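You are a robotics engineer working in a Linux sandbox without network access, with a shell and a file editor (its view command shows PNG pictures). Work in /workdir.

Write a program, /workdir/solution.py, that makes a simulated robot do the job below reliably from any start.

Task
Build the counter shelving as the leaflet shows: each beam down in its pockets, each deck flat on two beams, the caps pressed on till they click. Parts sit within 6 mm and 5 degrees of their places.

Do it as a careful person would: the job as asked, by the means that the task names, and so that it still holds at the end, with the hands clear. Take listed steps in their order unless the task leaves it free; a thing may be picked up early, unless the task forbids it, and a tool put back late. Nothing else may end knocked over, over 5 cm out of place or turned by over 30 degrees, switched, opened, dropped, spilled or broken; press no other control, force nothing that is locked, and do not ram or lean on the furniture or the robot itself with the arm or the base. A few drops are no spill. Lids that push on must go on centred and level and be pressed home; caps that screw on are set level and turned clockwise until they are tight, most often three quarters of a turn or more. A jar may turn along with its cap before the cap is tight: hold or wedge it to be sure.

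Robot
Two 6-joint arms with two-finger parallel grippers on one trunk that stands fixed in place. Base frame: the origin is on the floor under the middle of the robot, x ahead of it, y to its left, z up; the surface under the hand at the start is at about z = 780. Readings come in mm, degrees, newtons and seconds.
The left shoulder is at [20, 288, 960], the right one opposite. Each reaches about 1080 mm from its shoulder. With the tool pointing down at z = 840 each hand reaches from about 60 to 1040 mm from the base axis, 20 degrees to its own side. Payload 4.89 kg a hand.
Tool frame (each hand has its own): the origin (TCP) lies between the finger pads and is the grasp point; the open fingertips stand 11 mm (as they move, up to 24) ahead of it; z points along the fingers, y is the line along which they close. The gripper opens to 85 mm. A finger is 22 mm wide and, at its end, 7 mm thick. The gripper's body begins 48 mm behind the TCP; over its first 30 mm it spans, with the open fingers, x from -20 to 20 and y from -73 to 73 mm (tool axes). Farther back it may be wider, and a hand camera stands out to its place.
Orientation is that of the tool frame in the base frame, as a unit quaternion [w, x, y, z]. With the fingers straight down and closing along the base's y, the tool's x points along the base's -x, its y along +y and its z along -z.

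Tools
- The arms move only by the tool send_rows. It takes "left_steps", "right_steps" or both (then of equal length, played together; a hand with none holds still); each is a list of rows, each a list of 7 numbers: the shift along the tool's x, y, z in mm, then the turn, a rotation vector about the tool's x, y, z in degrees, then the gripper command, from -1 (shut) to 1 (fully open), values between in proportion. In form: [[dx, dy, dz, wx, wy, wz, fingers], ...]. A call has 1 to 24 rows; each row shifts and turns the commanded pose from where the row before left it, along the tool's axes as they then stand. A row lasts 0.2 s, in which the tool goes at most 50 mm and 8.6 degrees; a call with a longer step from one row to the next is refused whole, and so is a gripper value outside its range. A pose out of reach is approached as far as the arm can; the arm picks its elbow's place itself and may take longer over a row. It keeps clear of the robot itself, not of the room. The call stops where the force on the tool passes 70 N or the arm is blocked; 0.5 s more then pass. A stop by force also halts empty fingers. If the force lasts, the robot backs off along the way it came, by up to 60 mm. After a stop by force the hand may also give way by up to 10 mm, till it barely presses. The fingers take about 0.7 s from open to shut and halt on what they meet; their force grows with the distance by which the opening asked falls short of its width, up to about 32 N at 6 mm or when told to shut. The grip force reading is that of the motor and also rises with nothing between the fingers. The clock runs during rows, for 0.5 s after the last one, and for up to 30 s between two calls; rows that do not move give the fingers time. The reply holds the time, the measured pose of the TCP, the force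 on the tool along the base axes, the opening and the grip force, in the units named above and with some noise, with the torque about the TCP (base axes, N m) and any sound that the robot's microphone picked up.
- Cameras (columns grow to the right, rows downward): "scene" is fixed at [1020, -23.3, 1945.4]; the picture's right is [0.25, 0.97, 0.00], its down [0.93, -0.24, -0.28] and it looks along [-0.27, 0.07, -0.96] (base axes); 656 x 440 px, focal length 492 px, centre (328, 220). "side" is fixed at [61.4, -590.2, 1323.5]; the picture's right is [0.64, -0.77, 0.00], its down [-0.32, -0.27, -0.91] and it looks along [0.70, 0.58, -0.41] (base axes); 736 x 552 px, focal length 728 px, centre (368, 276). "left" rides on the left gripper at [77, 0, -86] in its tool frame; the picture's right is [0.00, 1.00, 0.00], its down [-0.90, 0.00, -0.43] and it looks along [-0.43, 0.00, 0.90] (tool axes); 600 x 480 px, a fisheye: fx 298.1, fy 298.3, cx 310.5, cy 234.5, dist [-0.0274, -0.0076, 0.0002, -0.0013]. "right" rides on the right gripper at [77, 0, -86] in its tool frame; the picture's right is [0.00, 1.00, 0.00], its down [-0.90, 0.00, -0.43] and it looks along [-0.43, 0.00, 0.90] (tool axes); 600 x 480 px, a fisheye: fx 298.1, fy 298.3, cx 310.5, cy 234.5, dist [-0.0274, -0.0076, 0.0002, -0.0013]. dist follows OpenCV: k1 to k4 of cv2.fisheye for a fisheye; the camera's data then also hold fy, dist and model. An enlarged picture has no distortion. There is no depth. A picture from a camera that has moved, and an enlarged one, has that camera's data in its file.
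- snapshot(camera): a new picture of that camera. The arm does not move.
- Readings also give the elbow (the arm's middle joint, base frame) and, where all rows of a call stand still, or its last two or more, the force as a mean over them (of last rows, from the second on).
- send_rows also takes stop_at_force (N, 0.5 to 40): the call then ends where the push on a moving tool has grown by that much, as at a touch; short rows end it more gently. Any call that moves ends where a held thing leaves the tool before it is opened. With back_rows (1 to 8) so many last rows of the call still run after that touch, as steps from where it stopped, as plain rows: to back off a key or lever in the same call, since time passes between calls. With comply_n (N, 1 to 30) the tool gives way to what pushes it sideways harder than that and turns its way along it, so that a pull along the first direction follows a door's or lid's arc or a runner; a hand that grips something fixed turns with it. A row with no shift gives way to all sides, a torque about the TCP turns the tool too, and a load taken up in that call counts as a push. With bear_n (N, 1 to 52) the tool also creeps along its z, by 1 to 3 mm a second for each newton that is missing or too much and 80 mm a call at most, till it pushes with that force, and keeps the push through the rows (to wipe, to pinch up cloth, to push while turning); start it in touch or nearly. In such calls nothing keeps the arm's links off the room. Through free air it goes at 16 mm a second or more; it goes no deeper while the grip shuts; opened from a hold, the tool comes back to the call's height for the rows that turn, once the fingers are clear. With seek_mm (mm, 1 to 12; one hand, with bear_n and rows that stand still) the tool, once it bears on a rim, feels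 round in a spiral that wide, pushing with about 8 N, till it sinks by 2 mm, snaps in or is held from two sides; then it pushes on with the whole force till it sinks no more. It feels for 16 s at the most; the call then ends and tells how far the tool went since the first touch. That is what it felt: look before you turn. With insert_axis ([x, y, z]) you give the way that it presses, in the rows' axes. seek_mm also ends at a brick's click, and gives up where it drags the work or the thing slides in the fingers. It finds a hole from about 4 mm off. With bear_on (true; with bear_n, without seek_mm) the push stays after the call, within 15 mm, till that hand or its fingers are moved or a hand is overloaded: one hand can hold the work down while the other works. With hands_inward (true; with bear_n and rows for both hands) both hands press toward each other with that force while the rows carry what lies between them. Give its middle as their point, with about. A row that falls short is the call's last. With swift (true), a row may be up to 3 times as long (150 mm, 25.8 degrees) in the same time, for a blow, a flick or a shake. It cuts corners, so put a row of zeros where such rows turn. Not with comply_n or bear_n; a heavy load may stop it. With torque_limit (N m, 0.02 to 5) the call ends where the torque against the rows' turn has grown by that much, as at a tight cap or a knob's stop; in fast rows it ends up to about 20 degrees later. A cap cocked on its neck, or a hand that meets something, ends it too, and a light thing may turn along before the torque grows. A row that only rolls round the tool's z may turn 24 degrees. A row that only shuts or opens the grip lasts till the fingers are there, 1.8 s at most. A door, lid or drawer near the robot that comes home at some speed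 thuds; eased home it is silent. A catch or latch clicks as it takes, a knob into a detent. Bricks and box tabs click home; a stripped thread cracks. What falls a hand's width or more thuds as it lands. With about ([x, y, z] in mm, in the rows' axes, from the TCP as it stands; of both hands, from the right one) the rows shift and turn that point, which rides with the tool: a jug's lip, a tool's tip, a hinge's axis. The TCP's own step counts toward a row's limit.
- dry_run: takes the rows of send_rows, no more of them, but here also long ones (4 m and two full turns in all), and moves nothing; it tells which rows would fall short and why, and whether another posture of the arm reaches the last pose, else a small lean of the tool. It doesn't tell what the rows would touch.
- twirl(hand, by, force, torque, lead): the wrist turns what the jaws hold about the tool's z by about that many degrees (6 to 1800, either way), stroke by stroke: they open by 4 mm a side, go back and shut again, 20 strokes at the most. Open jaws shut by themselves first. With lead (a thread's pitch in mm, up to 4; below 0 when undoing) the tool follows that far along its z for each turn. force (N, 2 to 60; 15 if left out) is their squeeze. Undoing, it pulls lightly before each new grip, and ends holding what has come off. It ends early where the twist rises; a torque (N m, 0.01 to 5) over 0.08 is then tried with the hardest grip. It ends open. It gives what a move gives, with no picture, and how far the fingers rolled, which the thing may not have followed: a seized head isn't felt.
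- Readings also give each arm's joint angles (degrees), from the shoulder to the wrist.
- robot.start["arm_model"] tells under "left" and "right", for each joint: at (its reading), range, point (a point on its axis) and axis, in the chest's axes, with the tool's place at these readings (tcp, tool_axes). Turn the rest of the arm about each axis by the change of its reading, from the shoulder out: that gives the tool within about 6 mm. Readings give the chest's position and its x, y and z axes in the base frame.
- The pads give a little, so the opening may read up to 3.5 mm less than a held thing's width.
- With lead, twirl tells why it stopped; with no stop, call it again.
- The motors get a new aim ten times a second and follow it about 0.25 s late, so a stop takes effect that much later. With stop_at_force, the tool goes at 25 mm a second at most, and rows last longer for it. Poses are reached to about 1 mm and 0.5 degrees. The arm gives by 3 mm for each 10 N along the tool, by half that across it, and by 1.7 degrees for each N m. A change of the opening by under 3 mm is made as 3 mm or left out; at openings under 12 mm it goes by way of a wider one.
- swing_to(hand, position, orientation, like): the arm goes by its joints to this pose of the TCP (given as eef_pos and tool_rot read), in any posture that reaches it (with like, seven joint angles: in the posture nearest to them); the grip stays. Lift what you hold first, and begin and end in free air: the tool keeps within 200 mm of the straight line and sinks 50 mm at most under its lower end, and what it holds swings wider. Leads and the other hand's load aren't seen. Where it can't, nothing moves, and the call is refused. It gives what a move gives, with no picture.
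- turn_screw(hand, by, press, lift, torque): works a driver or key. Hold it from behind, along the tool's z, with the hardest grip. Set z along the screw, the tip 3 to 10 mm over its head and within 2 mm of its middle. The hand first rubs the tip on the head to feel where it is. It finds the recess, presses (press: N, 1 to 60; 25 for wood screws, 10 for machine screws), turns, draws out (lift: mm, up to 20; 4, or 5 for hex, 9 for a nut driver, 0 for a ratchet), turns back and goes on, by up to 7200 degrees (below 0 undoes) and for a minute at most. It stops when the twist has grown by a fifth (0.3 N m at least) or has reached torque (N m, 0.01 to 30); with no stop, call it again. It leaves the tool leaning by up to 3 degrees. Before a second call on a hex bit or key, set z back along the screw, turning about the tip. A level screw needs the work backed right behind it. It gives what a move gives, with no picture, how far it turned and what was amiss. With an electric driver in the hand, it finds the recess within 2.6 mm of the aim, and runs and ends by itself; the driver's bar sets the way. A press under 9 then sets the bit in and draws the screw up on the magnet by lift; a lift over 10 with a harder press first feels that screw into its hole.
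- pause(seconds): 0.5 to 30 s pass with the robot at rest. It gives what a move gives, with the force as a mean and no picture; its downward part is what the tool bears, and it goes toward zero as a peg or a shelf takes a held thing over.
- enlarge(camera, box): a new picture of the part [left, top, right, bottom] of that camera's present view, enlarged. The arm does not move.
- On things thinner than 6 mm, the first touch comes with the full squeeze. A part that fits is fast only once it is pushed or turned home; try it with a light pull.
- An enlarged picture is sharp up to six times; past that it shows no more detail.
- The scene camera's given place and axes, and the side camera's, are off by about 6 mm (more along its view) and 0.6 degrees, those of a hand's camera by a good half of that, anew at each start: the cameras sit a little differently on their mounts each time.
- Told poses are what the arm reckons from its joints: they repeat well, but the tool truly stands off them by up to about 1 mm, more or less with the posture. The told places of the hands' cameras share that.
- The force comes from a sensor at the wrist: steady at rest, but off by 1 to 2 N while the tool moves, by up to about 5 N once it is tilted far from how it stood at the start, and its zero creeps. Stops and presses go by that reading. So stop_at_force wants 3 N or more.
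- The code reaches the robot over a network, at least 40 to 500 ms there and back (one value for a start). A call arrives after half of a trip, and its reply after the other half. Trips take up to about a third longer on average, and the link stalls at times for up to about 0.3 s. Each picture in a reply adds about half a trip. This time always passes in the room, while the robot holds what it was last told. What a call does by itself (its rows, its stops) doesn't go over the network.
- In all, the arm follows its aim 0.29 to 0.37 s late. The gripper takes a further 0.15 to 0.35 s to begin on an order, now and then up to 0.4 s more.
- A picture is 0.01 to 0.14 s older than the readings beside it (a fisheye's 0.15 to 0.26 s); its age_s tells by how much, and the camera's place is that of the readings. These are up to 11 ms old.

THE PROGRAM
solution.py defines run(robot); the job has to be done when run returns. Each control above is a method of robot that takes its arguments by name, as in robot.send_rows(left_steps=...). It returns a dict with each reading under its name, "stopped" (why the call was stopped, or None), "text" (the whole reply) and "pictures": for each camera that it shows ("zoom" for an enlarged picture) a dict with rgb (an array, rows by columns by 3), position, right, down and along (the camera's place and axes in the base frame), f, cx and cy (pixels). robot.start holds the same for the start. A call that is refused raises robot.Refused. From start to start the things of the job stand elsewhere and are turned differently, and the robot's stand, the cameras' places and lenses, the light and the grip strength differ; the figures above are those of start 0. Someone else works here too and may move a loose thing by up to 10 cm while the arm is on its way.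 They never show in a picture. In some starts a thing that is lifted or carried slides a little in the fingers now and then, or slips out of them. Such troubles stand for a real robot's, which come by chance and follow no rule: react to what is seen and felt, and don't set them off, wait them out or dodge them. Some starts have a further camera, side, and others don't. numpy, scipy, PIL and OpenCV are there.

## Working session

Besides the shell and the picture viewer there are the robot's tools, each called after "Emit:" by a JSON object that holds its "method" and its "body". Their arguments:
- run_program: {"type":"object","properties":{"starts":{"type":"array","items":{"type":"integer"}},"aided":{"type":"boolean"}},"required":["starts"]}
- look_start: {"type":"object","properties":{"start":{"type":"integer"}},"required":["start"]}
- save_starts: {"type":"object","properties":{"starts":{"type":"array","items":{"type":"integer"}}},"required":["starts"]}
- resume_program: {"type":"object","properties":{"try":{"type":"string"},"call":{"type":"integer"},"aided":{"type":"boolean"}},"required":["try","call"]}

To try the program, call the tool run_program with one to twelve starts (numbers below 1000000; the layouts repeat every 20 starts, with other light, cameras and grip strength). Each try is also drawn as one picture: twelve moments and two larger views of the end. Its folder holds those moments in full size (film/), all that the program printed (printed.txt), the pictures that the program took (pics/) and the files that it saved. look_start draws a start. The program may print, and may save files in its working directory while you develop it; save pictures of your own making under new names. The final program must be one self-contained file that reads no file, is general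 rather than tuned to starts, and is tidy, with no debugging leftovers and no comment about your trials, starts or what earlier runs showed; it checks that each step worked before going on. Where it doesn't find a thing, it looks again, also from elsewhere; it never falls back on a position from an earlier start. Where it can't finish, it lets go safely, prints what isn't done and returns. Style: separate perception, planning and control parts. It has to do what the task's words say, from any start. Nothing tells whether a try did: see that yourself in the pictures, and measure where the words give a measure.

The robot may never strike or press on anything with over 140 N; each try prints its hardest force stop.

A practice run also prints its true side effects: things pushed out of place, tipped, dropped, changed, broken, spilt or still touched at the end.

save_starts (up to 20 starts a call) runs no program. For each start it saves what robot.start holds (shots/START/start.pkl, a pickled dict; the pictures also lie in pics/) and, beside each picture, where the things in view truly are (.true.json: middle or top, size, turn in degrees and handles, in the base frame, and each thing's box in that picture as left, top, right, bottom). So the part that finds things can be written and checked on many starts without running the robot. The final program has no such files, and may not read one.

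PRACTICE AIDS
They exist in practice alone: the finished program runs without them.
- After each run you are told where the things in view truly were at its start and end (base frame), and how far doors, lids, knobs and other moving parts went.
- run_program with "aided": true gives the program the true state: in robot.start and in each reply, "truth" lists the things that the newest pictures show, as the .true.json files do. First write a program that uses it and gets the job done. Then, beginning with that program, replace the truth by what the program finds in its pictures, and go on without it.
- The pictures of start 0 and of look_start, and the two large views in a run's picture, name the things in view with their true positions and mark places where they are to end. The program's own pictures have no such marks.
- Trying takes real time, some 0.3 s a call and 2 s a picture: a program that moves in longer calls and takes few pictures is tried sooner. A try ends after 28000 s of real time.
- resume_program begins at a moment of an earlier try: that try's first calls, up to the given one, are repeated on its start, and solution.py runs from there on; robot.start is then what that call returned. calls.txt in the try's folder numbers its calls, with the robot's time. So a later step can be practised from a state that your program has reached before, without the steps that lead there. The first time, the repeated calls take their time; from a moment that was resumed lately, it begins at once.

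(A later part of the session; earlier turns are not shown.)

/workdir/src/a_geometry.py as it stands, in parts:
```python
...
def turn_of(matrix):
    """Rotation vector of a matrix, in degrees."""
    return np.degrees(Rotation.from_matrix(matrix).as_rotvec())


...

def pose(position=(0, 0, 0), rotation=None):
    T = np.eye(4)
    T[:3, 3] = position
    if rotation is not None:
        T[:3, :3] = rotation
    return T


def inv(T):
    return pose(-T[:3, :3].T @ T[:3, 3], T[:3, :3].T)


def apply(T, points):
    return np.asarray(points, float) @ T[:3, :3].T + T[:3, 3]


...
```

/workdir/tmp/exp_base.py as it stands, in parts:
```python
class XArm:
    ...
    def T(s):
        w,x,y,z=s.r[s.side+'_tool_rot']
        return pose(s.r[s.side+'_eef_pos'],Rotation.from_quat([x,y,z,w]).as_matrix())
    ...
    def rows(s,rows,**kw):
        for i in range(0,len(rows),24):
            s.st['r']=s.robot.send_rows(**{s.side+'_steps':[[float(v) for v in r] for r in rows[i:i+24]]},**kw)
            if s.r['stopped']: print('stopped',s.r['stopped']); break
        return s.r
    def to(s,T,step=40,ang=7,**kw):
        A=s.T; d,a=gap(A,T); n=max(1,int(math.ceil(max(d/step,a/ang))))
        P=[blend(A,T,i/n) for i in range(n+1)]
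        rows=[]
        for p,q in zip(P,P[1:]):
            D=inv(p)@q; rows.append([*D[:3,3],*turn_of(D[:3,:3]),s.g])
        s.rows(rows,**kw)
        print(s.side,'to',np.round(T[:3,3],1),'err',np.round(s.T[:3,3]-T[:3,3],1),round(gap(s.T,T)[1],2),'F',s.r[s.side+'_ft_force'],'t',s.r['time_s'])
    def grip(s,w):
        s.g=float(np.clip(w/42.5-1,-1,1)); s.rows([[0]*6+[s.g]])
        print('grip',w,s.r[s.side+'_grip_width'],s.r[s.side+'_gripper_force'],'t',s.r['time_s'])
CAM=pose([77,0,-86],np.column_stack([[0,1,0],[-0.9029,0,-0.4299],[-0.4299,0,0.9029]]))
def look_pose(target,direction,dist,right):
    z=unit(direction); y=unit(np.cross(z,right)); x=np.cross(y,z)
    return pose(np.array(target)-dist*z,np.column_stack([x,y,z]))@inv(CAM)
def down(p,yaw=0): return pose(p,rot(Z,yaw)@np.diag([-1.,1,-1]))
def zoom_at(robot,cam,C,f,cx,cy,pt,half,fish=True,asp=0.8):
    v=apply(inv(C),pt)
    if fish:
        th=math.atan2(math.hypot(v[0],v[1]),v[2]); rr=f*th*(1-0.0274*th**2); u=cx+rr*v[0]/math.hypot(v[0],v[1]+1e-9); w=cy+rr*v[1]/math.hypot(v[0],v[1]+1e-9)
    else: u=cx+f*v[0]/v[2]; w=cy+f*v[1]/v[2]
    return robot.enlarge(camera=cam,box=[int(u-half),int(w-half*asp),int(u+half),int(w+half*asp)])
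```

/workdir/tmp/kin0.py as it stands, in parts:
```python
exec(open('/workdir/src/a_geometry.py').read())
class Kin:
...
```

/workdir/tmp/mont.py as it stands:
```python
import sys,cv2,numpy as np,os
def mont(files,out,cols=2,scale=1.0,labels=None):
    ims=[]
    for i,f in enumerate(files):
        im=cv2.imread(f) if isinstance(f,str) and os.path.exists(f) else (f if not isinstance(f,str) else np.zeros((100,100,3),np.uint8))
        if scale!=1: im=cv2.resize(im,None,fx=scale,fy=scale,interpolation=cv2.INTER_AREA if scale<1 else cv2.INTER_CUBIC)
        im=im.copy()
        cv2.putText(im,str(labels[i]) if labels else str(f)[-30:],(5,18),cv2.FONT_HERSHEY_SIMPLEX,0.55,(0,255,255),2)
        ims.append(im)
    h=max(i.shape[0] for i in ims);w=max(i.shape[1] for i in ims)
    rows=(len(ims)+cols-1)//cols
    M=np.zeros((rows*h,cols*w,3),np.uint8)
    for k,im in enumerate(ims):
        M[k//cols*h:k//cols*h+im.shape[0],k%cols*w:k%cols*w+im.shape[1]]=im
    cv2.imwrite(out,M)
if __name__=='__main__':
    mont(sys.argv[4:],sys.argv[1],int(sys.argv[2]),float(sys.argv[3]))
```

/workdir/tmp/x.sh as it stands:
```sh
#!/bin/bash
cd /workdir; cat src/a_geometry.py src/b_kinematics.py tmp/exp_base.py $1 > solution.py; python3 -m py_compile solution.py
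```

View /workdir/tmp/m1.png

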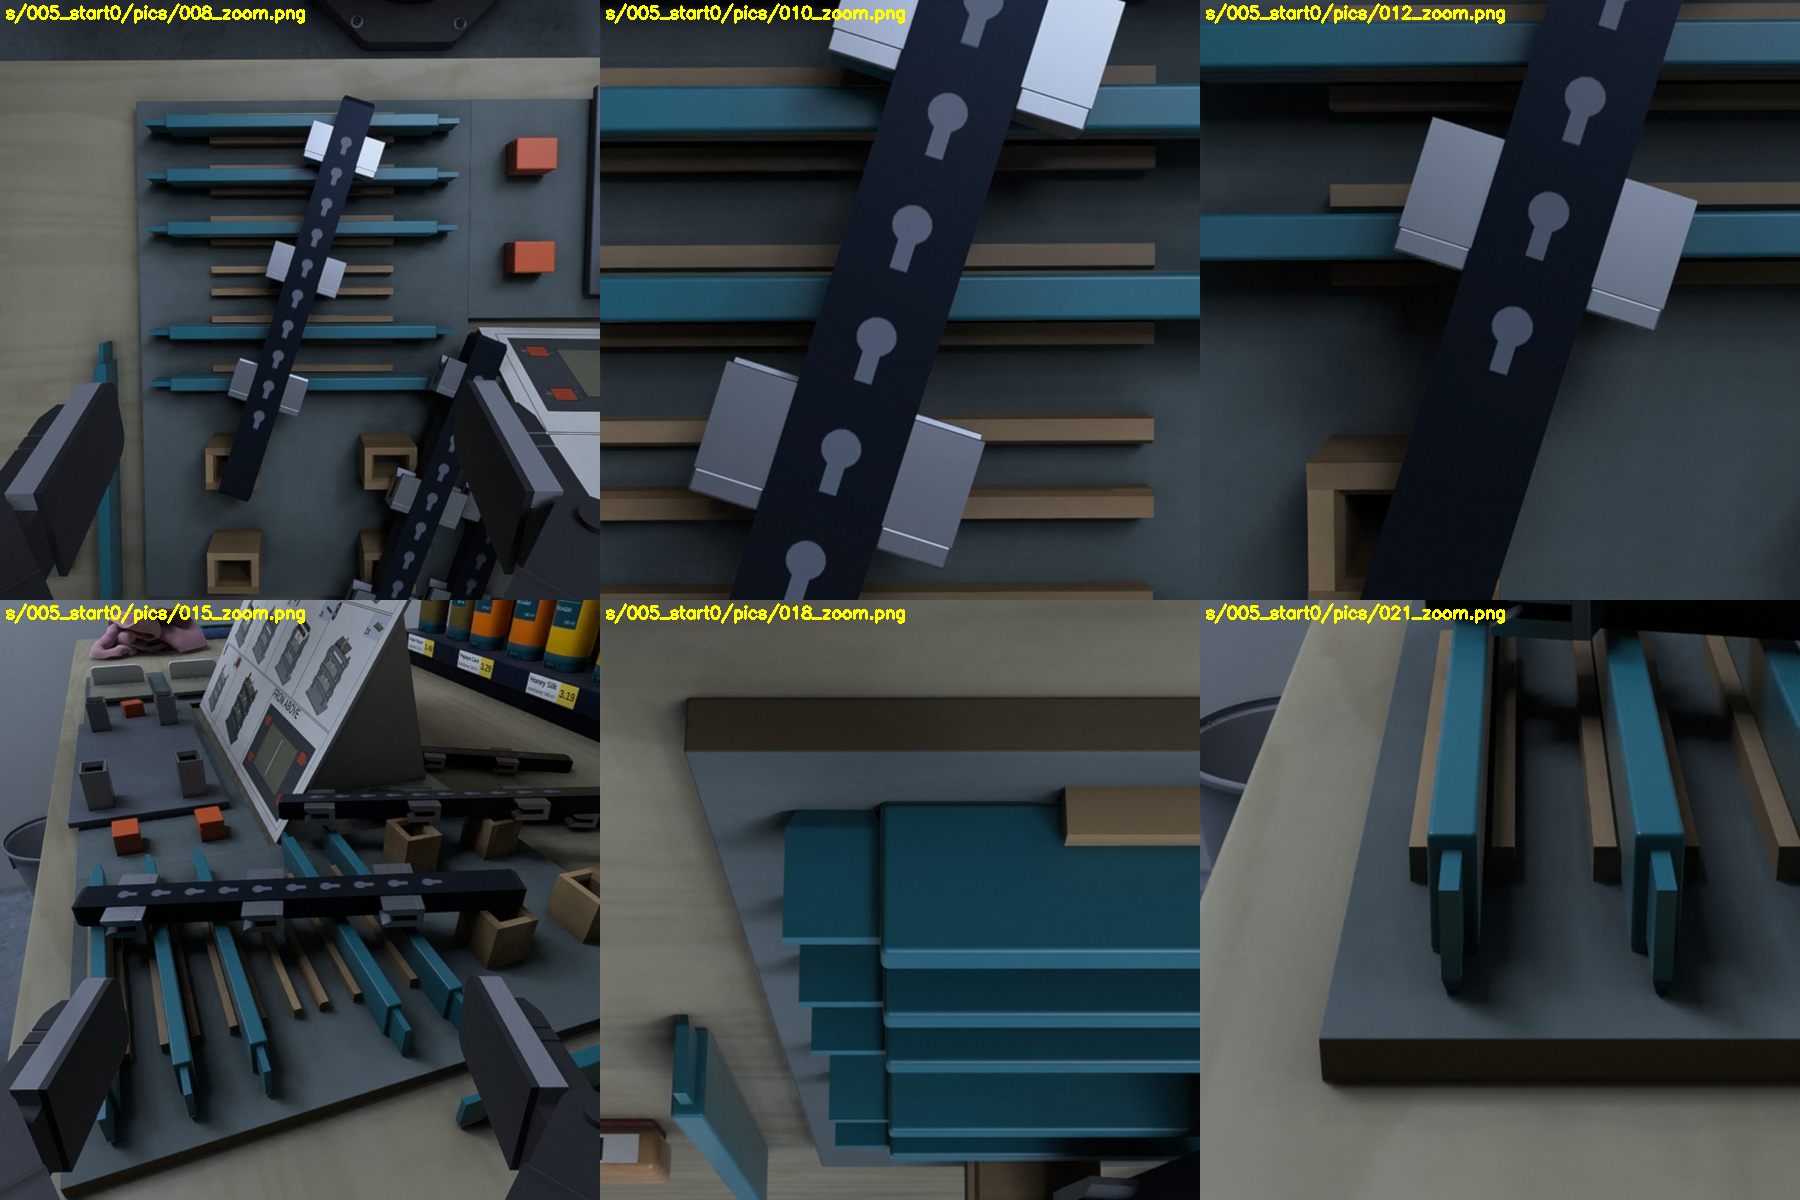

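```bash
cd /workdir; python3 tmp/mont.py tmp/m1.png 2 1 $(ls runs/005_start0/pics/*zoom*.png | sed -n '10,13p')
```

```text
(no output)
```

View /workdir/tmp/m1.png

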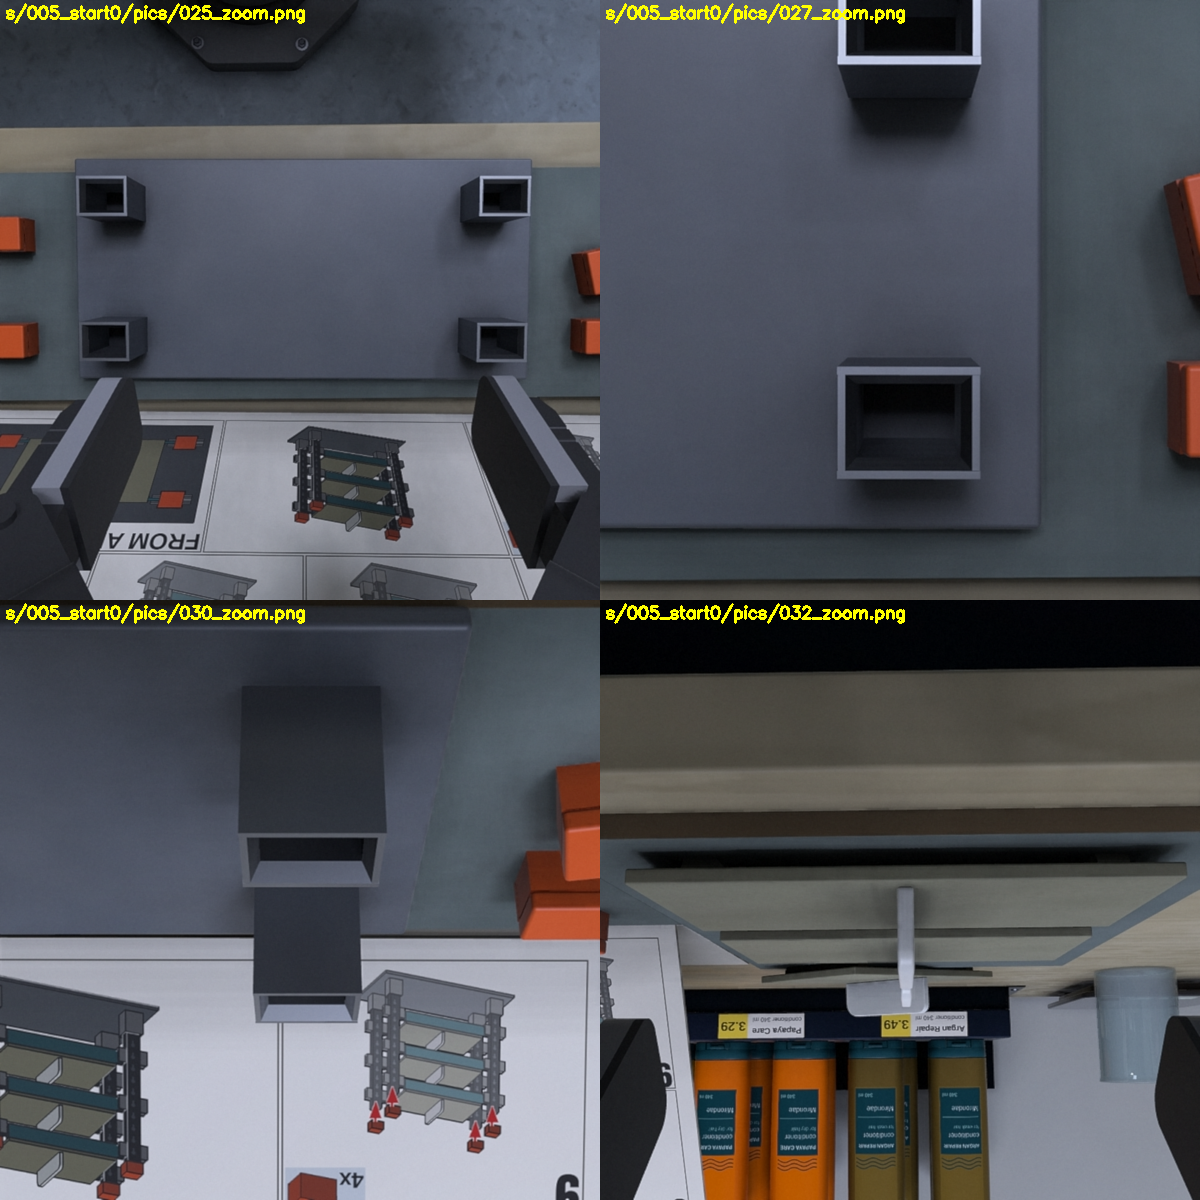

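```bash
cd /workdir
cat > tmp/e2.py <<'E'
def run(robot):
    st={'r':robot.start}
    L,R=XArm(robot,'left',st),XArm(robot,'right',st)
    P=np.array([450,-150,1050.])
    R.to(down(P))
    tgt=P+[0,0,80]
    L.to(down([450,300,1150]))
    L.to(look_pose(tgt,[0,-1,0],450,X))
    for yaw,w in [(0,85),(90,85),(90,30),(90,0),(-90,0)]:
        R.to(down(P,yaw)); R.grip(w); R.rows([[0]*6+[R.g]]*2)
        zoom_at(robot,'left',L.T@CAM,298.1,310.5,234.5,tgt,85,asp=1)
        print('POSE',R.T.tolist())
    R.to(down(P,0)); R.grip(85)
    L.to(down([450,300,1150]))
    for tgt,d,dist,right,half in [([900,0,860],[0.2,1,-0.5],520,X,170),([950,0,860],[0.5,0.6,-1],520,[0.7,-0.6,0],200)]:
        R.to(look_pose(tgt,d,dist,right))
        zoom_at(robot,'right',R.T@CAM,298.1,310.5,234.5,np.array(tgt),half)
    R.to(down([620,-300,1100]))
    for tgt,d,dist,right,half in [([900,200,860],[0.2,-1,-0.5],520,-X,170),([950,200,860],[0.5,-0.6,-1],520,[0.7,0.6,0],200)]:
        L.to(look_pose(tgt,d,dist,right))
        zoom_at(robot,'left',L.T@CAM,298.1,310.5,234.5,np.array(tgt),half)
E
tmp/x.sh tmp/e2.py
```

```text
(no output)
```

Emit:
{"method": "run_program", "body": {"starts": [0]}}

```text
start 0: the program ran to its end; ended at 67 s after 36 calls; force stops 0; side effects: none; picture: runs/006_start0/film.png
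truly, at the start (base frame, mm): shelving post middle [956.0, -131.0, 794.0], turned -108.0 degrees; shelving post middle [980.0, 3.0, 789.0], turned -117.0 degrees; shelving post middle [726.0, -234.0, 821.0], turned 72.0 degrees; shelving post middle [866.0, -162.0, 825.0], turned 68.0 degrees; shelving beam middle [781.0, -230.0, 799.0], turned -90.0 degrees; shelving beam middle [747.0, -230.0, 799.0], turned -90.0 degrees; shelving beam middle [854.0, -363.0, 791.0], turned 0.0 degrees; shelving beam middle [681.0, -230.0, 799.0], turned -90.0 degrees; shelving beam middle [648.0, -230.0, 799.0], turned -90.0 degrees; shelving beam middle [615.0, -230.0, 799.0], turned -90.0 degrees; shelving deck middle [649.0, 425.0, 806.0], turned -90.0 degrees; shelving deck middle [765.0, 425.0, 806.0], turned -90.0 degrees; shelving deck middle [953.0, 409.0, 803.0], turned -142.0 degrees; post cap middle [660.0, 281.0, 797.0], turned 12.0 degrees; post cap middle [700.0, 282.0, 797.0], turned -90.0 degrees; post cap middle [635.0, -82.0, 797.0], turned -90.0 degrees
truly, at the end (base frame, mm): shelving post middle [956.0, -131.0, 794.0], turned -108.0 degrees; shelving post middle [980.0, 3.0, 789.0], turned -117.0 degrees; shelving post middle [726.0, -234.0, 821.0], turned 72.0 degrees; shelving post middle [866.0, -162.0, 825.0], turned 68.0 degrees; shelving beam middle [781.0, -230.0, 799.0], turned -90.0 degrees; shelving beam middle [747.0, -230.0, 799.0], turned -90.0 degrees; shelving beam middle [854.0, -363.0, 791.0], turned 0.0 degrees; shelving beam middle [681.0, -230.0, 799.0], turned -90.0 degrees; shelving beam middle [648.0, -230.0, 799.0], turned -90.0 degrees; shelving beam middle [615.0, -230.0, 799.0], turned -90.0 degrees; shelving deck middle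 [649.0, 425.0, 806.0], turned -90.0 degrees; shelving deck middle [765.0, 425.0, 806.0], turned -90.0 degrees; shelving deck middle [953.0, 409.0, 803.0], turned -142.0 degrees; post cap middle [660.0, 281.0, 797.0], turned 12.0 degrees; post cap middle [700.0, 282.0, 797.0], turned -90.0 degrees; post cap middle [635.0, -82.0, 797.0], turned -90.0 degrees
right to [ 450. -150. 1050.] err [ 0.   0.4 -0.3] 0.16 F [0.2, 0.1, 0.0] t 2.0
left to [ 450.  300. 1150.] err [-0.6  0.2 -0.2] 0.26 F [-0.4, -0.1, 0.2] t 3.9
left to [ 450.   189.2 1162.6] err [1.  0.2 0.1] 0.0 F [0.2, -1.2, 1.3] t 8.1
right to [ 450. -150. 1050.] err [ 0.4  0.1 -0.1] 0.11 F [0.0, 0.1, -0.1] t 9.2
grip 85 85.2 0.1 t 10.3
POSE [[-0.9999980000019999, 0.001999998000002, 0.0, 450.4], [0.001999998000002, 0.9999980000019999, 0.0, -149.9], [0.0, 0.0, -1.0, 1049.9], [0.0, 0.0, 0.0, 1.0]]
right to [ 450. -150. 1050.] err [0.4 0.3 0. ] 0.23 F [0.0, -0.3, 0.0] t 15.6
grip 85 85.2 0.1 t 16.8
POSE [[0.0, -0.99999599879964, -0.0028288486545963794, 450.4], [-1.0, 0.0, 0.0, -149.7], [0.0, 0.0028288486545963794, -0.9999959987996401, 1049.9], [0.0, 0.0, 0.0, 1.0]]
right to [ 450. -150. 1050.] err [ 0.  -0.6 -0.2] 0.16 F [0.2, -0.1, -0.2] t 19.7
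grip 30 30.5 0.1 t 21.8
POSE [[0.0, -0.99999599879964, -0.0028288486545963794, 450.1], [-1.0, 0.0, 0.0, -150.6], [0.0, 0.0028288486545963794, -0.9999959987996401, 1049.9], [0.0, 0.0, 0.0, 1.0]]
right to [ 450. -150. 1050.] err [-0.8  0.5 -0.2] 0.41 F [0.1, 0.0, -0.1] t 24.7
grip 0 0.0 23.5 t 26.2
POSE [[-5.0014454177257226e-06, -0.9999749927729114, 0.007072043820664172, 449.3], [-0.9999989997109164, -5.0014454177257226e-06, -0.001414408764132834, -149.4], [0.001414408764132834, -0.007072043820664172, -0.9999739924838278, 1049.8], [0.0, 0.0, 0.0, 1.0]]
right to [ 450. -150. 1050.] err [-0.5  0.7 -0.2] 0.2 F [0.2, 0.2, -0.4] t 35.0
grip 0 0.0 23.4 t 36.1
POSE [[-0.002828842995212577, 0.9999959988076447, 4.00119235532178e-06, 449.5], [0.9999919976152895, 0.002828842995212577, -0.0028288429952125736, -149.3], [-0.0028288429952125736, -4.00119235532178e-06, -0.9999959988076448, 1049.8], [0.0, 0.0, 0.0, 1.0]]
right to [ 450. -150. 1050.] err [ 0.6 -0.4 -0.2] 0.16 F [0.1, -0.1, 0.2] t 41.4
grip 85 85.2 0.1 t 43.4
left to [ 450.  300. 1150.] err [0.2 0.3 0. ] 0.11 F [0.4, -0.7, 0.0] t 47.5
right to [ 827.9 -374.9 1011. ] err [ 0.1 -0.  -1. ] 0.0 F [1.7, 0.1, -3.2] t 52.0
right to [ 772.  -213.  1162.5] err [-1.8 -0.5 -0.1] 0.0 F [1.4, -1.0, -1.4] t 55.1
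right to [ 620. -300. 1100.] err [1.1 0.  0.1] 0.46 F [0.1, 0.2, -0.5] t 60.4
left to [ 827.9  574.9 1011. ] err [-12.7  -6.3   3.7] 3.12 F [-1.1, -1.3, 3.0] t 65.0
left to [ 805.4  374.  1202.6] err [   7.2  187.9 -184.4] 150.69 F [-0.5, -1.3, 2.5] t 66.8
```

```bash
cd /workdir; cat > tmp/v1.py <<'E'
exec(open('/workdir/src/a_geometry.py').read())
import json,glob,sys
sys.path.insert(0,'/workdir/tmp'); from mont import mont
fs=sorted(glob.glob('/workdir/runs/006_start0/pics/*zoom.png'))
poses=[np.array(eval(l[5:])) for l in open('/workdir/runs/006_start0/printed.txt') if l.startswith('POSE')]
ims=[]
for f,T in list(zip(fs,poses))[:4]:
    j=json.load(open(f[:-3]+'json')); im=cv2.imread(f)
    C=pose(j['position'],np.column_stack([j['right'],j['down'],j['along']]))
    # rectify on the plane through the tool axis facing the camera, 3 px/mm
    ax=T[:3,0] if abs(T[0,0])>0.5 else T[:3,1]
    u,v=np.meshgrid(np.arange(-120,120,1/2.5),np.arange(-230,40,1/2.5))
    P=T[:3,3]+u[...,None]*ax+v[...,None]*T[:3,2]
    c=apply(inv(C),P); mx=(j['cx']+j['f']*c[...,0]/c[...,2]).astype('f4'); my=(j['cy']+j['f']*c[...,1]/c[...,2]).astype('f4')
    o=cv2.remap(im,mx,my,cv2.INTER_CUBIC); o=(255*(o/255.)**0.55).astype('u1')
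    for g in range(-120,121,20):
        x=int((g+120)*2.5); o[:,min(x,599)]=o[:,min(x,599)]*0.6+np.array([0,80,0]); cv2.putText(o,str(g),(x-10,665),0,0.4,(0,255,255),1)
    for g in range(-220,40,20):
        y=int((g+230)*2.5); o[y]=o[y]*0.6+np.array([0,80,0]); cv2.putText(o,str(g),(0,y),0,0.4,(0,255,255),1)
    ims.append(o)
mont(ims,'/workdir/tmp/m1.png',2,1,['x','y85','y30','y0'])
mont(fs[5:8],'/workdir/tmp/m2.png',3,1)
E
python3 tmp/v1.py; grep -a stopped runs/006_start0/printed.txt
```

```text
(no output)
```

View /workdir/tmp/m1.png

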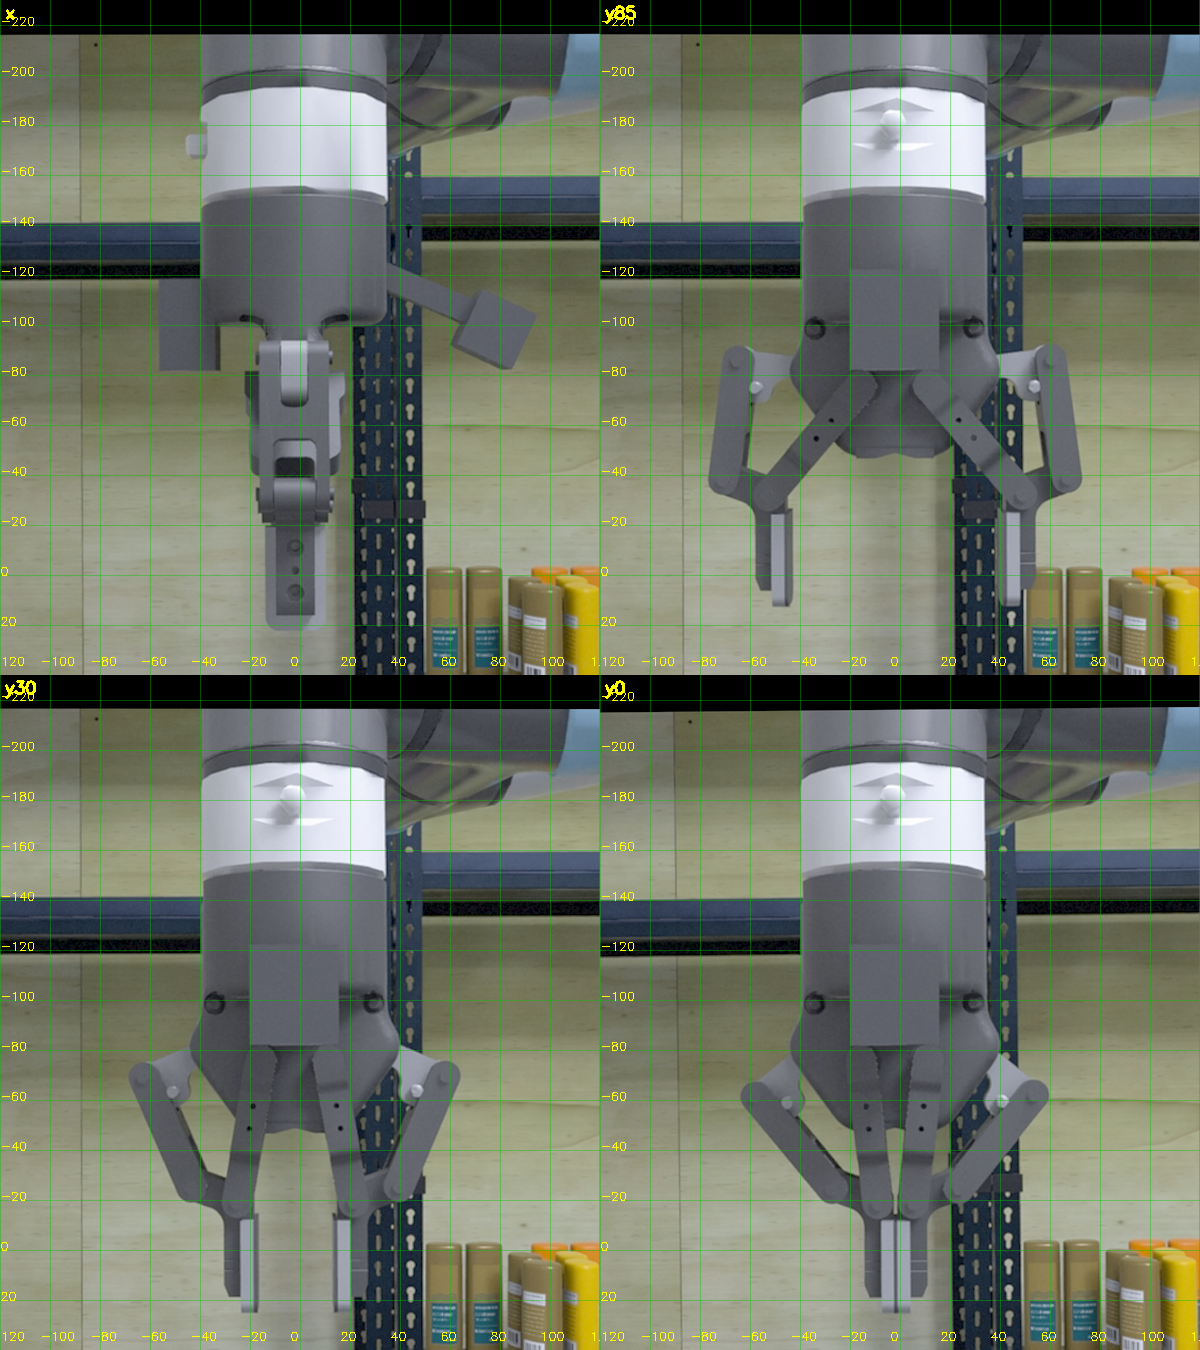

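View /workdir/tmp/m2.png

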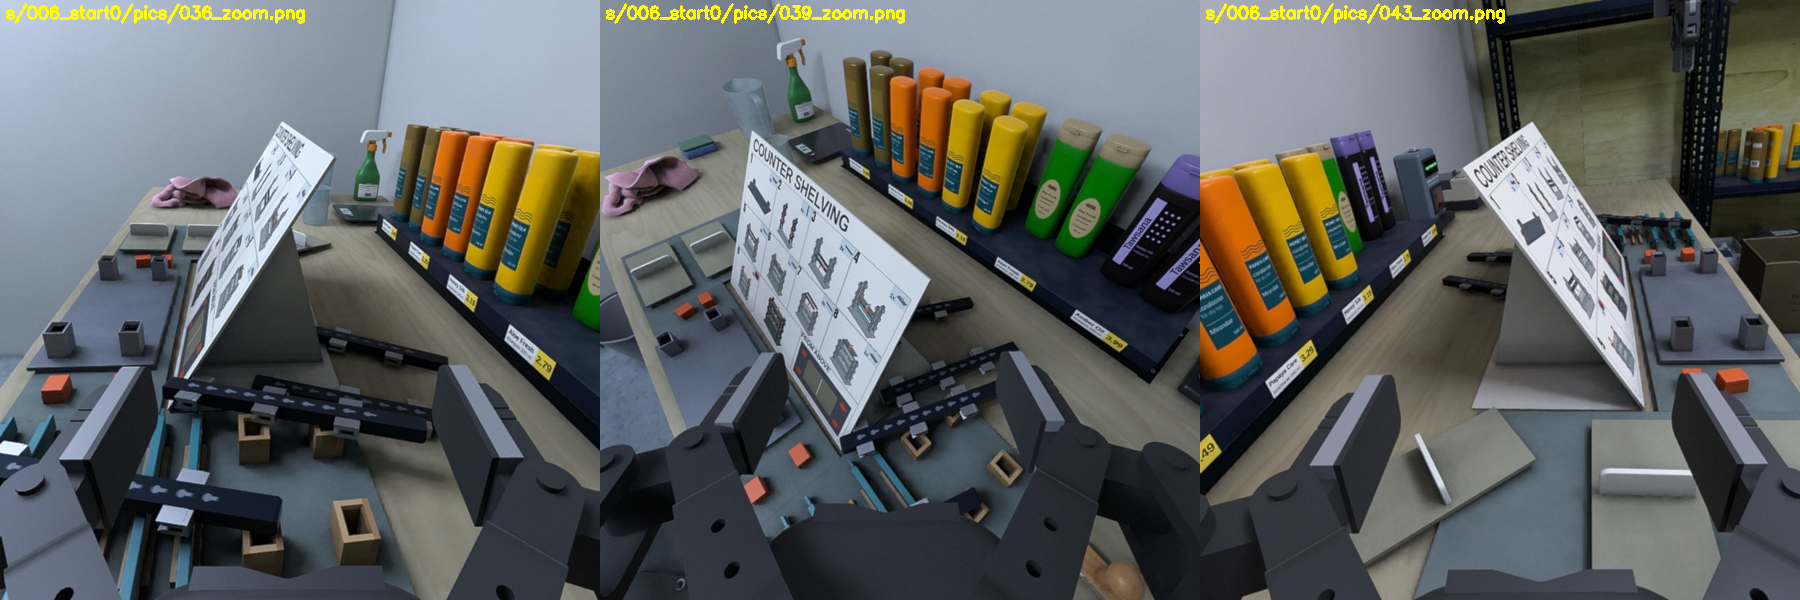

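```bash
cd /workdir
cat > tmp/t1.py <<'E'
exec(open('/workdir/src/a_geometry.py').read()); exec(open('/workdir/src/b_kinematics.py').read())
import pickle,glob
for side in ('left','right'):
    Cs=[]
    for f in glob.glob('/workdir/shots/*/start.pkl'):
        d=pickle.load(open(f,'rb')); p=d['pictures'][side]; am=d['arm_model'][side]
        w,x,y,z=d[side+'_tool_rot']
        T=pose(d[side+'_eef_pos'],Rotation.from_quat([x,y,z,w]).as_matrix())
        C=pose(p['position'],np.column_stack([p['right'],p['down'],p['along']]))
        Cs.append(inv(T)@C)
    Cs=np.array(Cs); print(np.round(Cs.mean(0),4)); print(np.round(Cs.std(0),4))
E
python3 tmp/t1.py
```

```text
[[-0.00000e+00 -9.02700e-01 -4.30200e-01  7.68405e+01]
 [ 1.00000e+00 -0.00000e+00  1.00000e-04 -7.05000e-02]
 [-1.00000e-04 -4.30200e-01  9.02700e-01 -8.64655e+01]
 [ 0.00000e+00  0.00000e+00  0.00000e+00  1.00000e+00]]
[[1.300e-03 4.000e-04 8.000e-04 4.494e-01]
 [0.000e+00 1.100e-03 1.200e-03 3.348e-01]
 [1.000e-03 8.000e-04 4.000e-04 1.502e-01]
 [0.000e+00 0.000e+00 0.000e+00 0.000e+00]]
[[-1.00000e-04 -9.02700e-01 -4.30300e-01  7.67486e+01]
 [ 1.00000e+00 -2.00000e-04  1.00000e-04 -7.84000e-02]
 [-2.00000e-04 -4.30300e-01  9.02700e-01 -8.58856e+01]
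 [ 0.00000e+00  0.00000e+00  0.00000e+00  1.00000e+00]]
[[1.300e-03 4.000e-04 8.000e-04 3.644e-01]
 [0.000e+00 1.200e-03 1.100e-03 4.427e-01]
 [1.000e-03 8.000e-04 4.000e-04 1.241e-01]
 [0.000e+00 0.000e+00 0.000e+00 0.000e+00]]
```

```bash
cd /workdir && cat > tmp/ba0.py <<'E'
exec(open('/workdir/src/a_geometry.py').read())
import json,glob,sys
sys.path.insert(0,'/workdir/tmp'); from mont import mont
class V:
    def __init__(s,f):
        j=json.load(open(f[:-3]+'json')); s.im=cv2.imread(f); s.told=pose(j['position'],Rotation.from_matrix(np.column_stack([j['right'],j['down'],j['along']])).as_matrix()); s.C=s.told
        s.f,s.c=j['f'],np.array([j['cx'],j['cy']])
    def project(s,P):
        c=apply(inv(s.C),P); return s.c+s.f*c[...,:2]/c[...,2:]
    def rays(s,uv):
        d=np.column_stack([(uv-s.c)/s.f,np.ones(len(uv))]); return d/np.linalg.norm(d,axis=1,keepdims=True)
    def rect(s,T,xr,yr,k):
        u,v=np.meshgrid(np.arange(*xr,1/k),np.arange(*yr,1/k)); p=s.project(apply(T,np.stack([u,v,0*u],-1))).astype('f4')
        return cv2.remap(s.im,p[...,0],p[...,1],cv2.INTER_CUBIC)
def tri(views,uvs):
    A=np.zeros((3,3));b=np.zeros(3)
    for v,uv in zip(views,uvs):
        d=v.C[:3,:3]@v.rays(np.array([uv],float))[0]; M=np.eye(3)-np.outer(d,d); A+=M; b+=M@v.C[:3,3]
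    p=np.linalg.solve(A,b); return np.round(p,1),[round(float(np.linalg.norm(v.project(p)-uv)),1) for v,uv in zip(views,uvs)]
def onz(v,uv,z):
    d=v.C[:3,:3]@v.rays(np.array([uv],float))[0]; return np.round(v.C[:3,3]+d*(z-v.C[2,3])/d[2],1)
def grid(o,xr,yr,k,step,g=0.6):
    o=(255*(o/255.)**g).astype('u1')
    for t in np.arange(math.ceil(xr[0]/step)*step,xr[1],step):
        x=int(round((t-xr[0])*k)); o[:,x]=o[:,x]*0.7+np.array([0,60,0]); cv2.putText(o,'%g'%t,(x-8,o.shape[0]-4),0,0.38,(0,255,255),1)
    for t in np.arange(math.ceil(yr[0]/step)*step,yr[1],step):
        y=int(round((t-yr[0])*k)); o[y]=o[y]*0.7+np.array([0,60,0]); cv2.putText(o,'%g'%t,(0,y),0,0.38,(0,255,255),1)
    return o
E
cat > tmp/e3.py <<'E'
def run(robot):
    st={'r':robot.start}
    L,R=XArm(robot,'left',st),XArm(robot,'right',st)
    def shot(A,box):
        A.rows([[0]*6+[A.g]]*2)
        p=robot.enlarge(camera=A.side,box=box)['pictures']['zoom']
        C=pose(p['position'],np.column_stack([p['right'],p['down'],p['along']]))
        D=inv(A.T)@C; print('SHOT',A.side,np.round(D[:3,3],2),np.round(turn_of((inv(CAM)@D)[:3,:3]),2),np.round(A.q))
    box=[140,10,480,350]
    for A,B,s in ((R,L,-1),(L,R,1)):
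        B.to(down([450,-s*420,1150]))
        c=np.array([760,s*150,820.])
        for d,right in [([0.1,0,-1],Y),([0.7,0,-1],Y),([0.4,-s*0.5,-1],Y),([0.3,s*0.4,-1],Y),([0.3,s*0.1,-1],[s*1,0.2,0]),([0.3,-s*0.1,-1],[-s*1,0.2,0])]:
            A.to(look_pose(c,d,400,right))
            shot(A,box)
        A.to(down([550,s*300,1150]))
E
tmp/x.sh tmp/e3.py
```

```text
(no output)
```

Emit:
{"method": "run_program", "body": {"starts": [0,19]}}

```text
start 0: the program ran to its end; ended at 71 s after 40 calls; force stops 0; side effects: none; picture: runs/007_start0/film.png
truly, at the start (base frame, mm): shelving post middle [956.0, -131.0, 794.0], turned -108.0 degrees; shelving post middle [980.0, 3.0, 789.0], turned -117.0 degrees; shelving post middle [726.0, -234.0, 821.0], turned 72.0 degrees; shelving post middle [866.0, -162.0, 825.0], turned 68.0 degrees; shelving beam middle [781.0, -230.0, 799.0], turned -90.0 degrees; shelving beam middle [747.0, -230.0, 799.0], turned -90.0 degrees; shelving beam middle [854.0, -363.0, 791.0], turned 0.0 degrees; shelving beam middle [681.0, -230.0, 799.0], turned -90.0 degrees; shelving beam middle [648.0, -230.0, 799.0], turned -90.0 degrees; shelving beam middle [615.0, -230.0, 799.0], turned -90.0 degrees; shelving deck middle [649.0, 425.0, 806.0], turned -90.0 degrees; shelving deck middle [765.0, 425.0, 806.0], turned -90.0 degrees; shelving deck middle [953.0, 409.0, 803.0], turned -142.0 degrees; post cap middle [660.0, 281.0, 797.0], turned 12.0 degrees; post cap middle [700.0, 282.0, 797.0], turned -90.0 degrees; post cap middle [635.0, -82.0, 797.0], turned -90.0 degrees
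truly, at the end (base frame, mm): shelving post middle [956.0, -131.0, 794.0], turned -108.0 degrees; shelving post middle [980.0, 3.0, 789.0], turned -117.0 degrees; shelving post middle [726.0, -234.0, 821.0], turned 72.0 degrees; shelving post middle [866.0, -162.0, 825.0], turned 68.0 degrees; shelving beam middle [781.0, -230.0, 799.0], turned -90.0 degrees; shelving beam middle [747.0, -230.0, 799.0], turned -90.0 degrees; shelving beam middle [854.0, -363.0, 791.0], turned 0.0 degrees; shelving beam middle [681.0, -230.0, 799.0], turned -90.0 degrees; shelving beam middle [648.0, -230.0, 799.0], turned -90.0 degrees; shelving beam middle [615.0, -230.0, 799.0], turned -90.0 degrees; shelving deck middle [649.0, 425.0, 806.0], turned -90.0 degrees; shelving deck middle [765.0, 425.0, 806.0], turned -90.0 degrees; shelving deck middle [953.0, 409.0, 803.0], turned -142.0 degrees; post cap middle [660.0, 281.0, 797.0], turned 12.0 degrees; post cap middle [700.0, 282.0, 797.0], turned -90.0 degrees; post cap middle [635.0, -82.0, 797.0], turned -90.0 degrees
left to [ 450.  420. 1150.] err [-0.4  0.   0.2] 0.26 F [0.2, -0.6, -0.2] t 2.4
right to [ 763.6 -150.  1111.1] err [-12.4  -9.5   0.3] 1.17 F [0.2, 0.4, -0.8] t 5.2
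SHOT right [ 76.73  -0.58 -85.76] [-0.06  0.04  0.13] [ 9. 58.  3. 43. 87.  9.]
right to [ 620.8 -150.  1075.6] err [-0.4  0.6 -0.7] 0.0 F [0.1, -0.3, 0.4] t 9.2
SHOT right [ 76.63  -0.74 -86.06] [-0.01 -0.03  0.09] [ 14.  12.  90. 111.  92.  14.]
right to [ 692.8 -271.8 1075.7] err [ 0.1 -0.4  0.3] 0.0 F [0.1, -0.3, -1.4] t 12.9
SHOT right [ 76.51  -0.5  -86.15] [-0.08 -0.09  0.11] [ -7.  21.  75.  88.  69. -18.]
right to [ 713.6  -46.5 1088.1] err [-0.5 -0.4 -0.5] 0.0 F [0.3, 0.3, 0.1] t 17.5
SHOT right [ 76.42  -0.34 -86.03] [0.06 0.02 0.08] [ 24.  58.   7.  49. 103.  33.]
right to [ 683.6  -90.5 1094.5] err [1.8 1.5 1.6] 0.48 F [0.5, 0.2, 1.6] t 23.4
SHOT right [ 76.72  -0.24 -85.48] [-0.07  0.03  0.11] [ 27.  34.  57.  84. 122. -46.]
right to [ 683.6 -209.5 1094.5] err [ 1.   0.1 -1.1] 0.17 F [0.4, -0.3, -1.1] t 31.6
SHOT right [ 76.13  -0.1  -86.13] [0.08 0.02 0.13] [ -5.  13.  91. 113.  58.  73.]
right to [ 550. -300. 1150.] err [ 0.6 -0.2  0.4] 0.2 F [0.6, 0.2, 0.1] t 36.7
right to [ 450. -420. 1150.] err [-0.2 -0.7 -0.6] 0.62 F [-0.1, 0.1, -0.3] t 38.4
left to [ 763.6  150.  1111.1] err [-13.1  11.2   0.3] 0.96 F [0.1, 0.5, -0.9] t 41.8
SHOT left [ 76.98  -0.63 -86.44] [0.03 0.06 0.12] [ 9. 59.  2. 42. 87.  8.]
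left to [ 620.8  150.  1075.6] err [-0.4  0.  -0. ] 0.0 F [0.1, -0.1, 0.3] t 45.7
SHOT left [ 77.08  -0.32 -86.66] [-0.05 -0.01  0.15] [ 14.  12.  90. 111.  92.  14.]
left to [ 692.8  271.8 1075.7] err [-0.9  0.3  1. ] 0.0 F [0.1, -0.6, -0.6] t 49.2
SHOT left [ 76.4   -0.31 -86.48] [ 0.03 -0.01  0.08] [ -7.  21.  75.  87.  69. -18.]
left to [ 713.6   46.5 1088.1] err [ 0.6 -0.4 -0.4] 0.0 F [0.1, 0.2, -0.1] t 53.6
SHOT left [ 77.14  -0.24 -86.44] [-0.11 -0.03  0.04] [ 24.  61.   2.  46. 103.  34.]
left to [ 683.6   90.5 1094.5] err [0.2 0.1 0.1] 0.0 F [0.3, -0.2, -0.2] t 58.7
SHOT left [ 76.47  -0.14 -86.57] [0.06 0.02 0.16] [ 27.  33.  58.  86. 122. -46.]
left to [ 683.6  209.5 1094.5] err [-0.2 -0.4  0.4] 0.0 F [0.0, -0.6, 0.7] t 66.0
SHOT left [ 77.63  -0.14 -86.06] [-0.11  0.11  0.15] [ -5.  13.  91. 112.  59.  73.]
left to [ 550.  300. 1150.] err [0.  0.3 0.3] 0.28 F [0.1, -0.1, -0.3] t 71.1

start 19: the program ran to its end; ended at 65 s after 40 calls; force stops 0; side effects: none; picture: runs/007_start19/film.png
truly, at the start (base frame, mm): shelving post middle [856.0, -157.0, 811.0], turned -156.0 degrees; shelving post middle [765.0, -250.0, 816.0], turned 179.0 degrees; shelving post middle [859.0, -264.0, 913.0], turned 96.0 degrees; shelving beam middle [780.0, -280.0, 799.0], turned -90.0 degrees; shelving beam middle [747.0, -280.0, 799.0], turned -90.0 degrees; shelving beam middle [715.0, -280.0, 799.0], turned -90.0 degrees; shelving beam middle [682.0, -280.0, 799.0], turned -90.0 degrees; shelving beam middle [649.0, -280.0, 799.0], turned -90.0 degrees; shelving beam middle [615.0, -280.0, 799.0], turned -90.0 degrees; shelving deck middle [657.0, 407.0, 806.0], turned 92.0 degrees; shelving deck middle [759.0, 376.0, 806.0], turned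 -90.0 degrees; shelving deck middle [949.0, 380.0, 805.0], turned 98.0 degrees; post cap middle [578.0, 234.0, 790.0], turned 105.0 degrees; post cap middle [697.0, 232.0, 797.0], turned -90.0 degrees; post cap middle [634.0, -132.0, 797.0], turned -90.0 degrees; post cap middle [699.0, -132.0, 797.0], turned -90.0 degrees
truly, at the end (base frame, mm): shelving post middle [856.0, -157.0, 811.0], turned -156.0 degrees; shelving post middle [765.0, -250.0, 816.0], turned 179.0 degrees; shelving post middle [859.0, -264.0, 913.0], turned 96.0 degrees; shelving beam middle [780.0, -280.0, 799.0], turned -90.0 degrees; shelving beam middle [747.0, -280.0, 799.0], turned -90.0 degrees; shelving beam middle [715.0, -280.0, 799.0], turned -90.0 degrees; shelving beam middle [682.0, -280.0, 799.0], turned -90.0 degrees; shelving beam middle [649.0, -280.0, 799.0], turned -90.0 degrees; shelving beam middle [615.0, -280.0, 799.0], turned -90.0 degrees; shelving deck middle [657.0, 407.0, 806.0], turned 92.0 degrees; shelving deck middle [759.0, 376.0, 806.0], turned -90.0 degrees; shelving deck middle [949.0, 380.0, 805.0], turned 98.0 degrees; post cap middle [578.0, 234.0, 790.0], turned 105.0 degrees; post cap middle [697.0, 232.0, 797.0], turned -90.0 degrees; post cap middle [634.0, -132.0, 797.0], turned -90.0 degrees; post cap middle [699.0, -132.0, 797.0], turned -90.0 degrees
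left to [ 450.  420. 1150.] err [-0.1  0.3  0. ] 0.26 F [0.2, -0.2, -0.7] t 2.4
right to [ 763.6 -150.  1111.1] err [-13.3  -8.7   2.1] 1.17 F [0.1, -0.6, -0.8] t 4.8
SHOT right [ 77.12  -0.2  -85.64] [-0.08 -0.02 -0.05] [ 9. 59.  1. 42. 87.  9.]
right to [ 620.8 -150.  1075.6] err [-0.1 -0.5 -0.2] 0.0 F [0.2, 0.0, 0.1] t 8.3
SHOT right [ 77.24  -0.1  -86.26] [-0.02  0.02  0.02] [ 14.  12.  90. 111.  92.  14.]
right to [ 692.8 -271.8 1075.7] err [0.5 0.2 0.3] 0.0 F [-0.3, 0.7, 1.0] t 11.8
SHOT right [ 77.21   0.11 -85.89] [-0.    0.05 -0.05] [ -7.  22.  75.  87.  68. -19.]
right to [ 713.6  -46.5 1088.1] err [-0.5 -0.9 -1. ] 0.0 F [-0.2, 0.2, -1.0] t 16.4
SHOT right [ 77.27  -0.24 -85.54] [-0.02  0.08 -0.  ] [ 24.  61.   2.  46. 103.  33.]
right to [ 683.6  -90.5 1094.5] err [-0.1  0.2  0.4] 0.0 F [-0.4, 1.8, -1.0] t 21.9
SHOT right [ 76.95   0.24 -86.2 ] [ 0.04  0.03 -0.06] [ 27.  33.  58.  85. 122. -46.]
right to [ 683.6 -209.5 1094.5] err [-0.1 -0.3 -0.2] 0.0 F [0.6, 1.1, 1.9] t 28.7
SHOT right [ 76.83  -0.44 -85.8 ] [-0.03 -0.07 -0.  ] [ -4.  13.  91. 112.  59.  73.]
right to [ 550. -300. 1150.] err [ 0.4 -0.2 -0.9] 0.26 F [0.1, 0.1, -0.2] t 33.3
right to [ 450. -420. 1150.] err [-0.1 -0.8 -0.4] 0.47 F [0.2, -0.7, 0.3] t 34.9
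left to [ 763.6  150.  1111.1] err [-13.2  10.2   0.2] 0.82 F [-0.2, 0.7, -0.7] t 38.2
SHOT left [ 7.759e+01  8.000e-02 -8.623e+01] [0.01 0.01 0.02] [ 9. 59.  1. 42. 87.  8.]
left to [ 620.8  150.  1075.6] err [-0.4  0.1 -0. ] 0.0 F [0.5, 0.0, 0.0] t 41.7
SHOT left [ 7.731e+01 -1.000e-02 -8.647e+01] [ 0.05  0.04 -0.09] [ 14.  12.  90. 111.  92.  14.]
left to [ 692.8  271.8 1075.7] err [ 0.2 -0.2  0. ] 0.0 F [0.2, -0.9, -0.2] t 44.9
SHOT left [ 77.82  -0.47 -86.37] [-0.06  0.02 -0.02] [ -7.  22.  75.  87.  69. -18.]
left to [ 713.6   46.5 1088.1] err [ 0.2 -0.9  0.1] 0.0 F [0.3, 0.5, -0.6] t 48.7
SHOT left [ 77.23   0.12 -86.51] [-0.01  0.04 -0.07] [ 24.  61.   2.  46. 103.  33.]
left to [ 683.6   90.5 1094.5] err [0.1 0.2 0.4] 0.0 F [0.0, 0.4, 0.0] t 53.4
SHOT left [ 77.33  -0.22 -86.18] [ 0.02 -0.   -0.01] [ 27.  33.  58.  86. 122. -46.]
left to [ 683.6  209.5 1094.5] err [ 0.3 -0.5  0.3] 0.0 F [0.2, -0.9, -0.3] t 60.2
SHOT left [ 76.88   0.57 -86.37] [ 0.01 -0.01 -0.08] [ -4.  13.  91. 112.  59.  73.]
left to [ 550.  300. 1150.] err [-0.9  0.1 -0.3] 0.36 F [0.4, -0.4, -0.5] t 64.8
```

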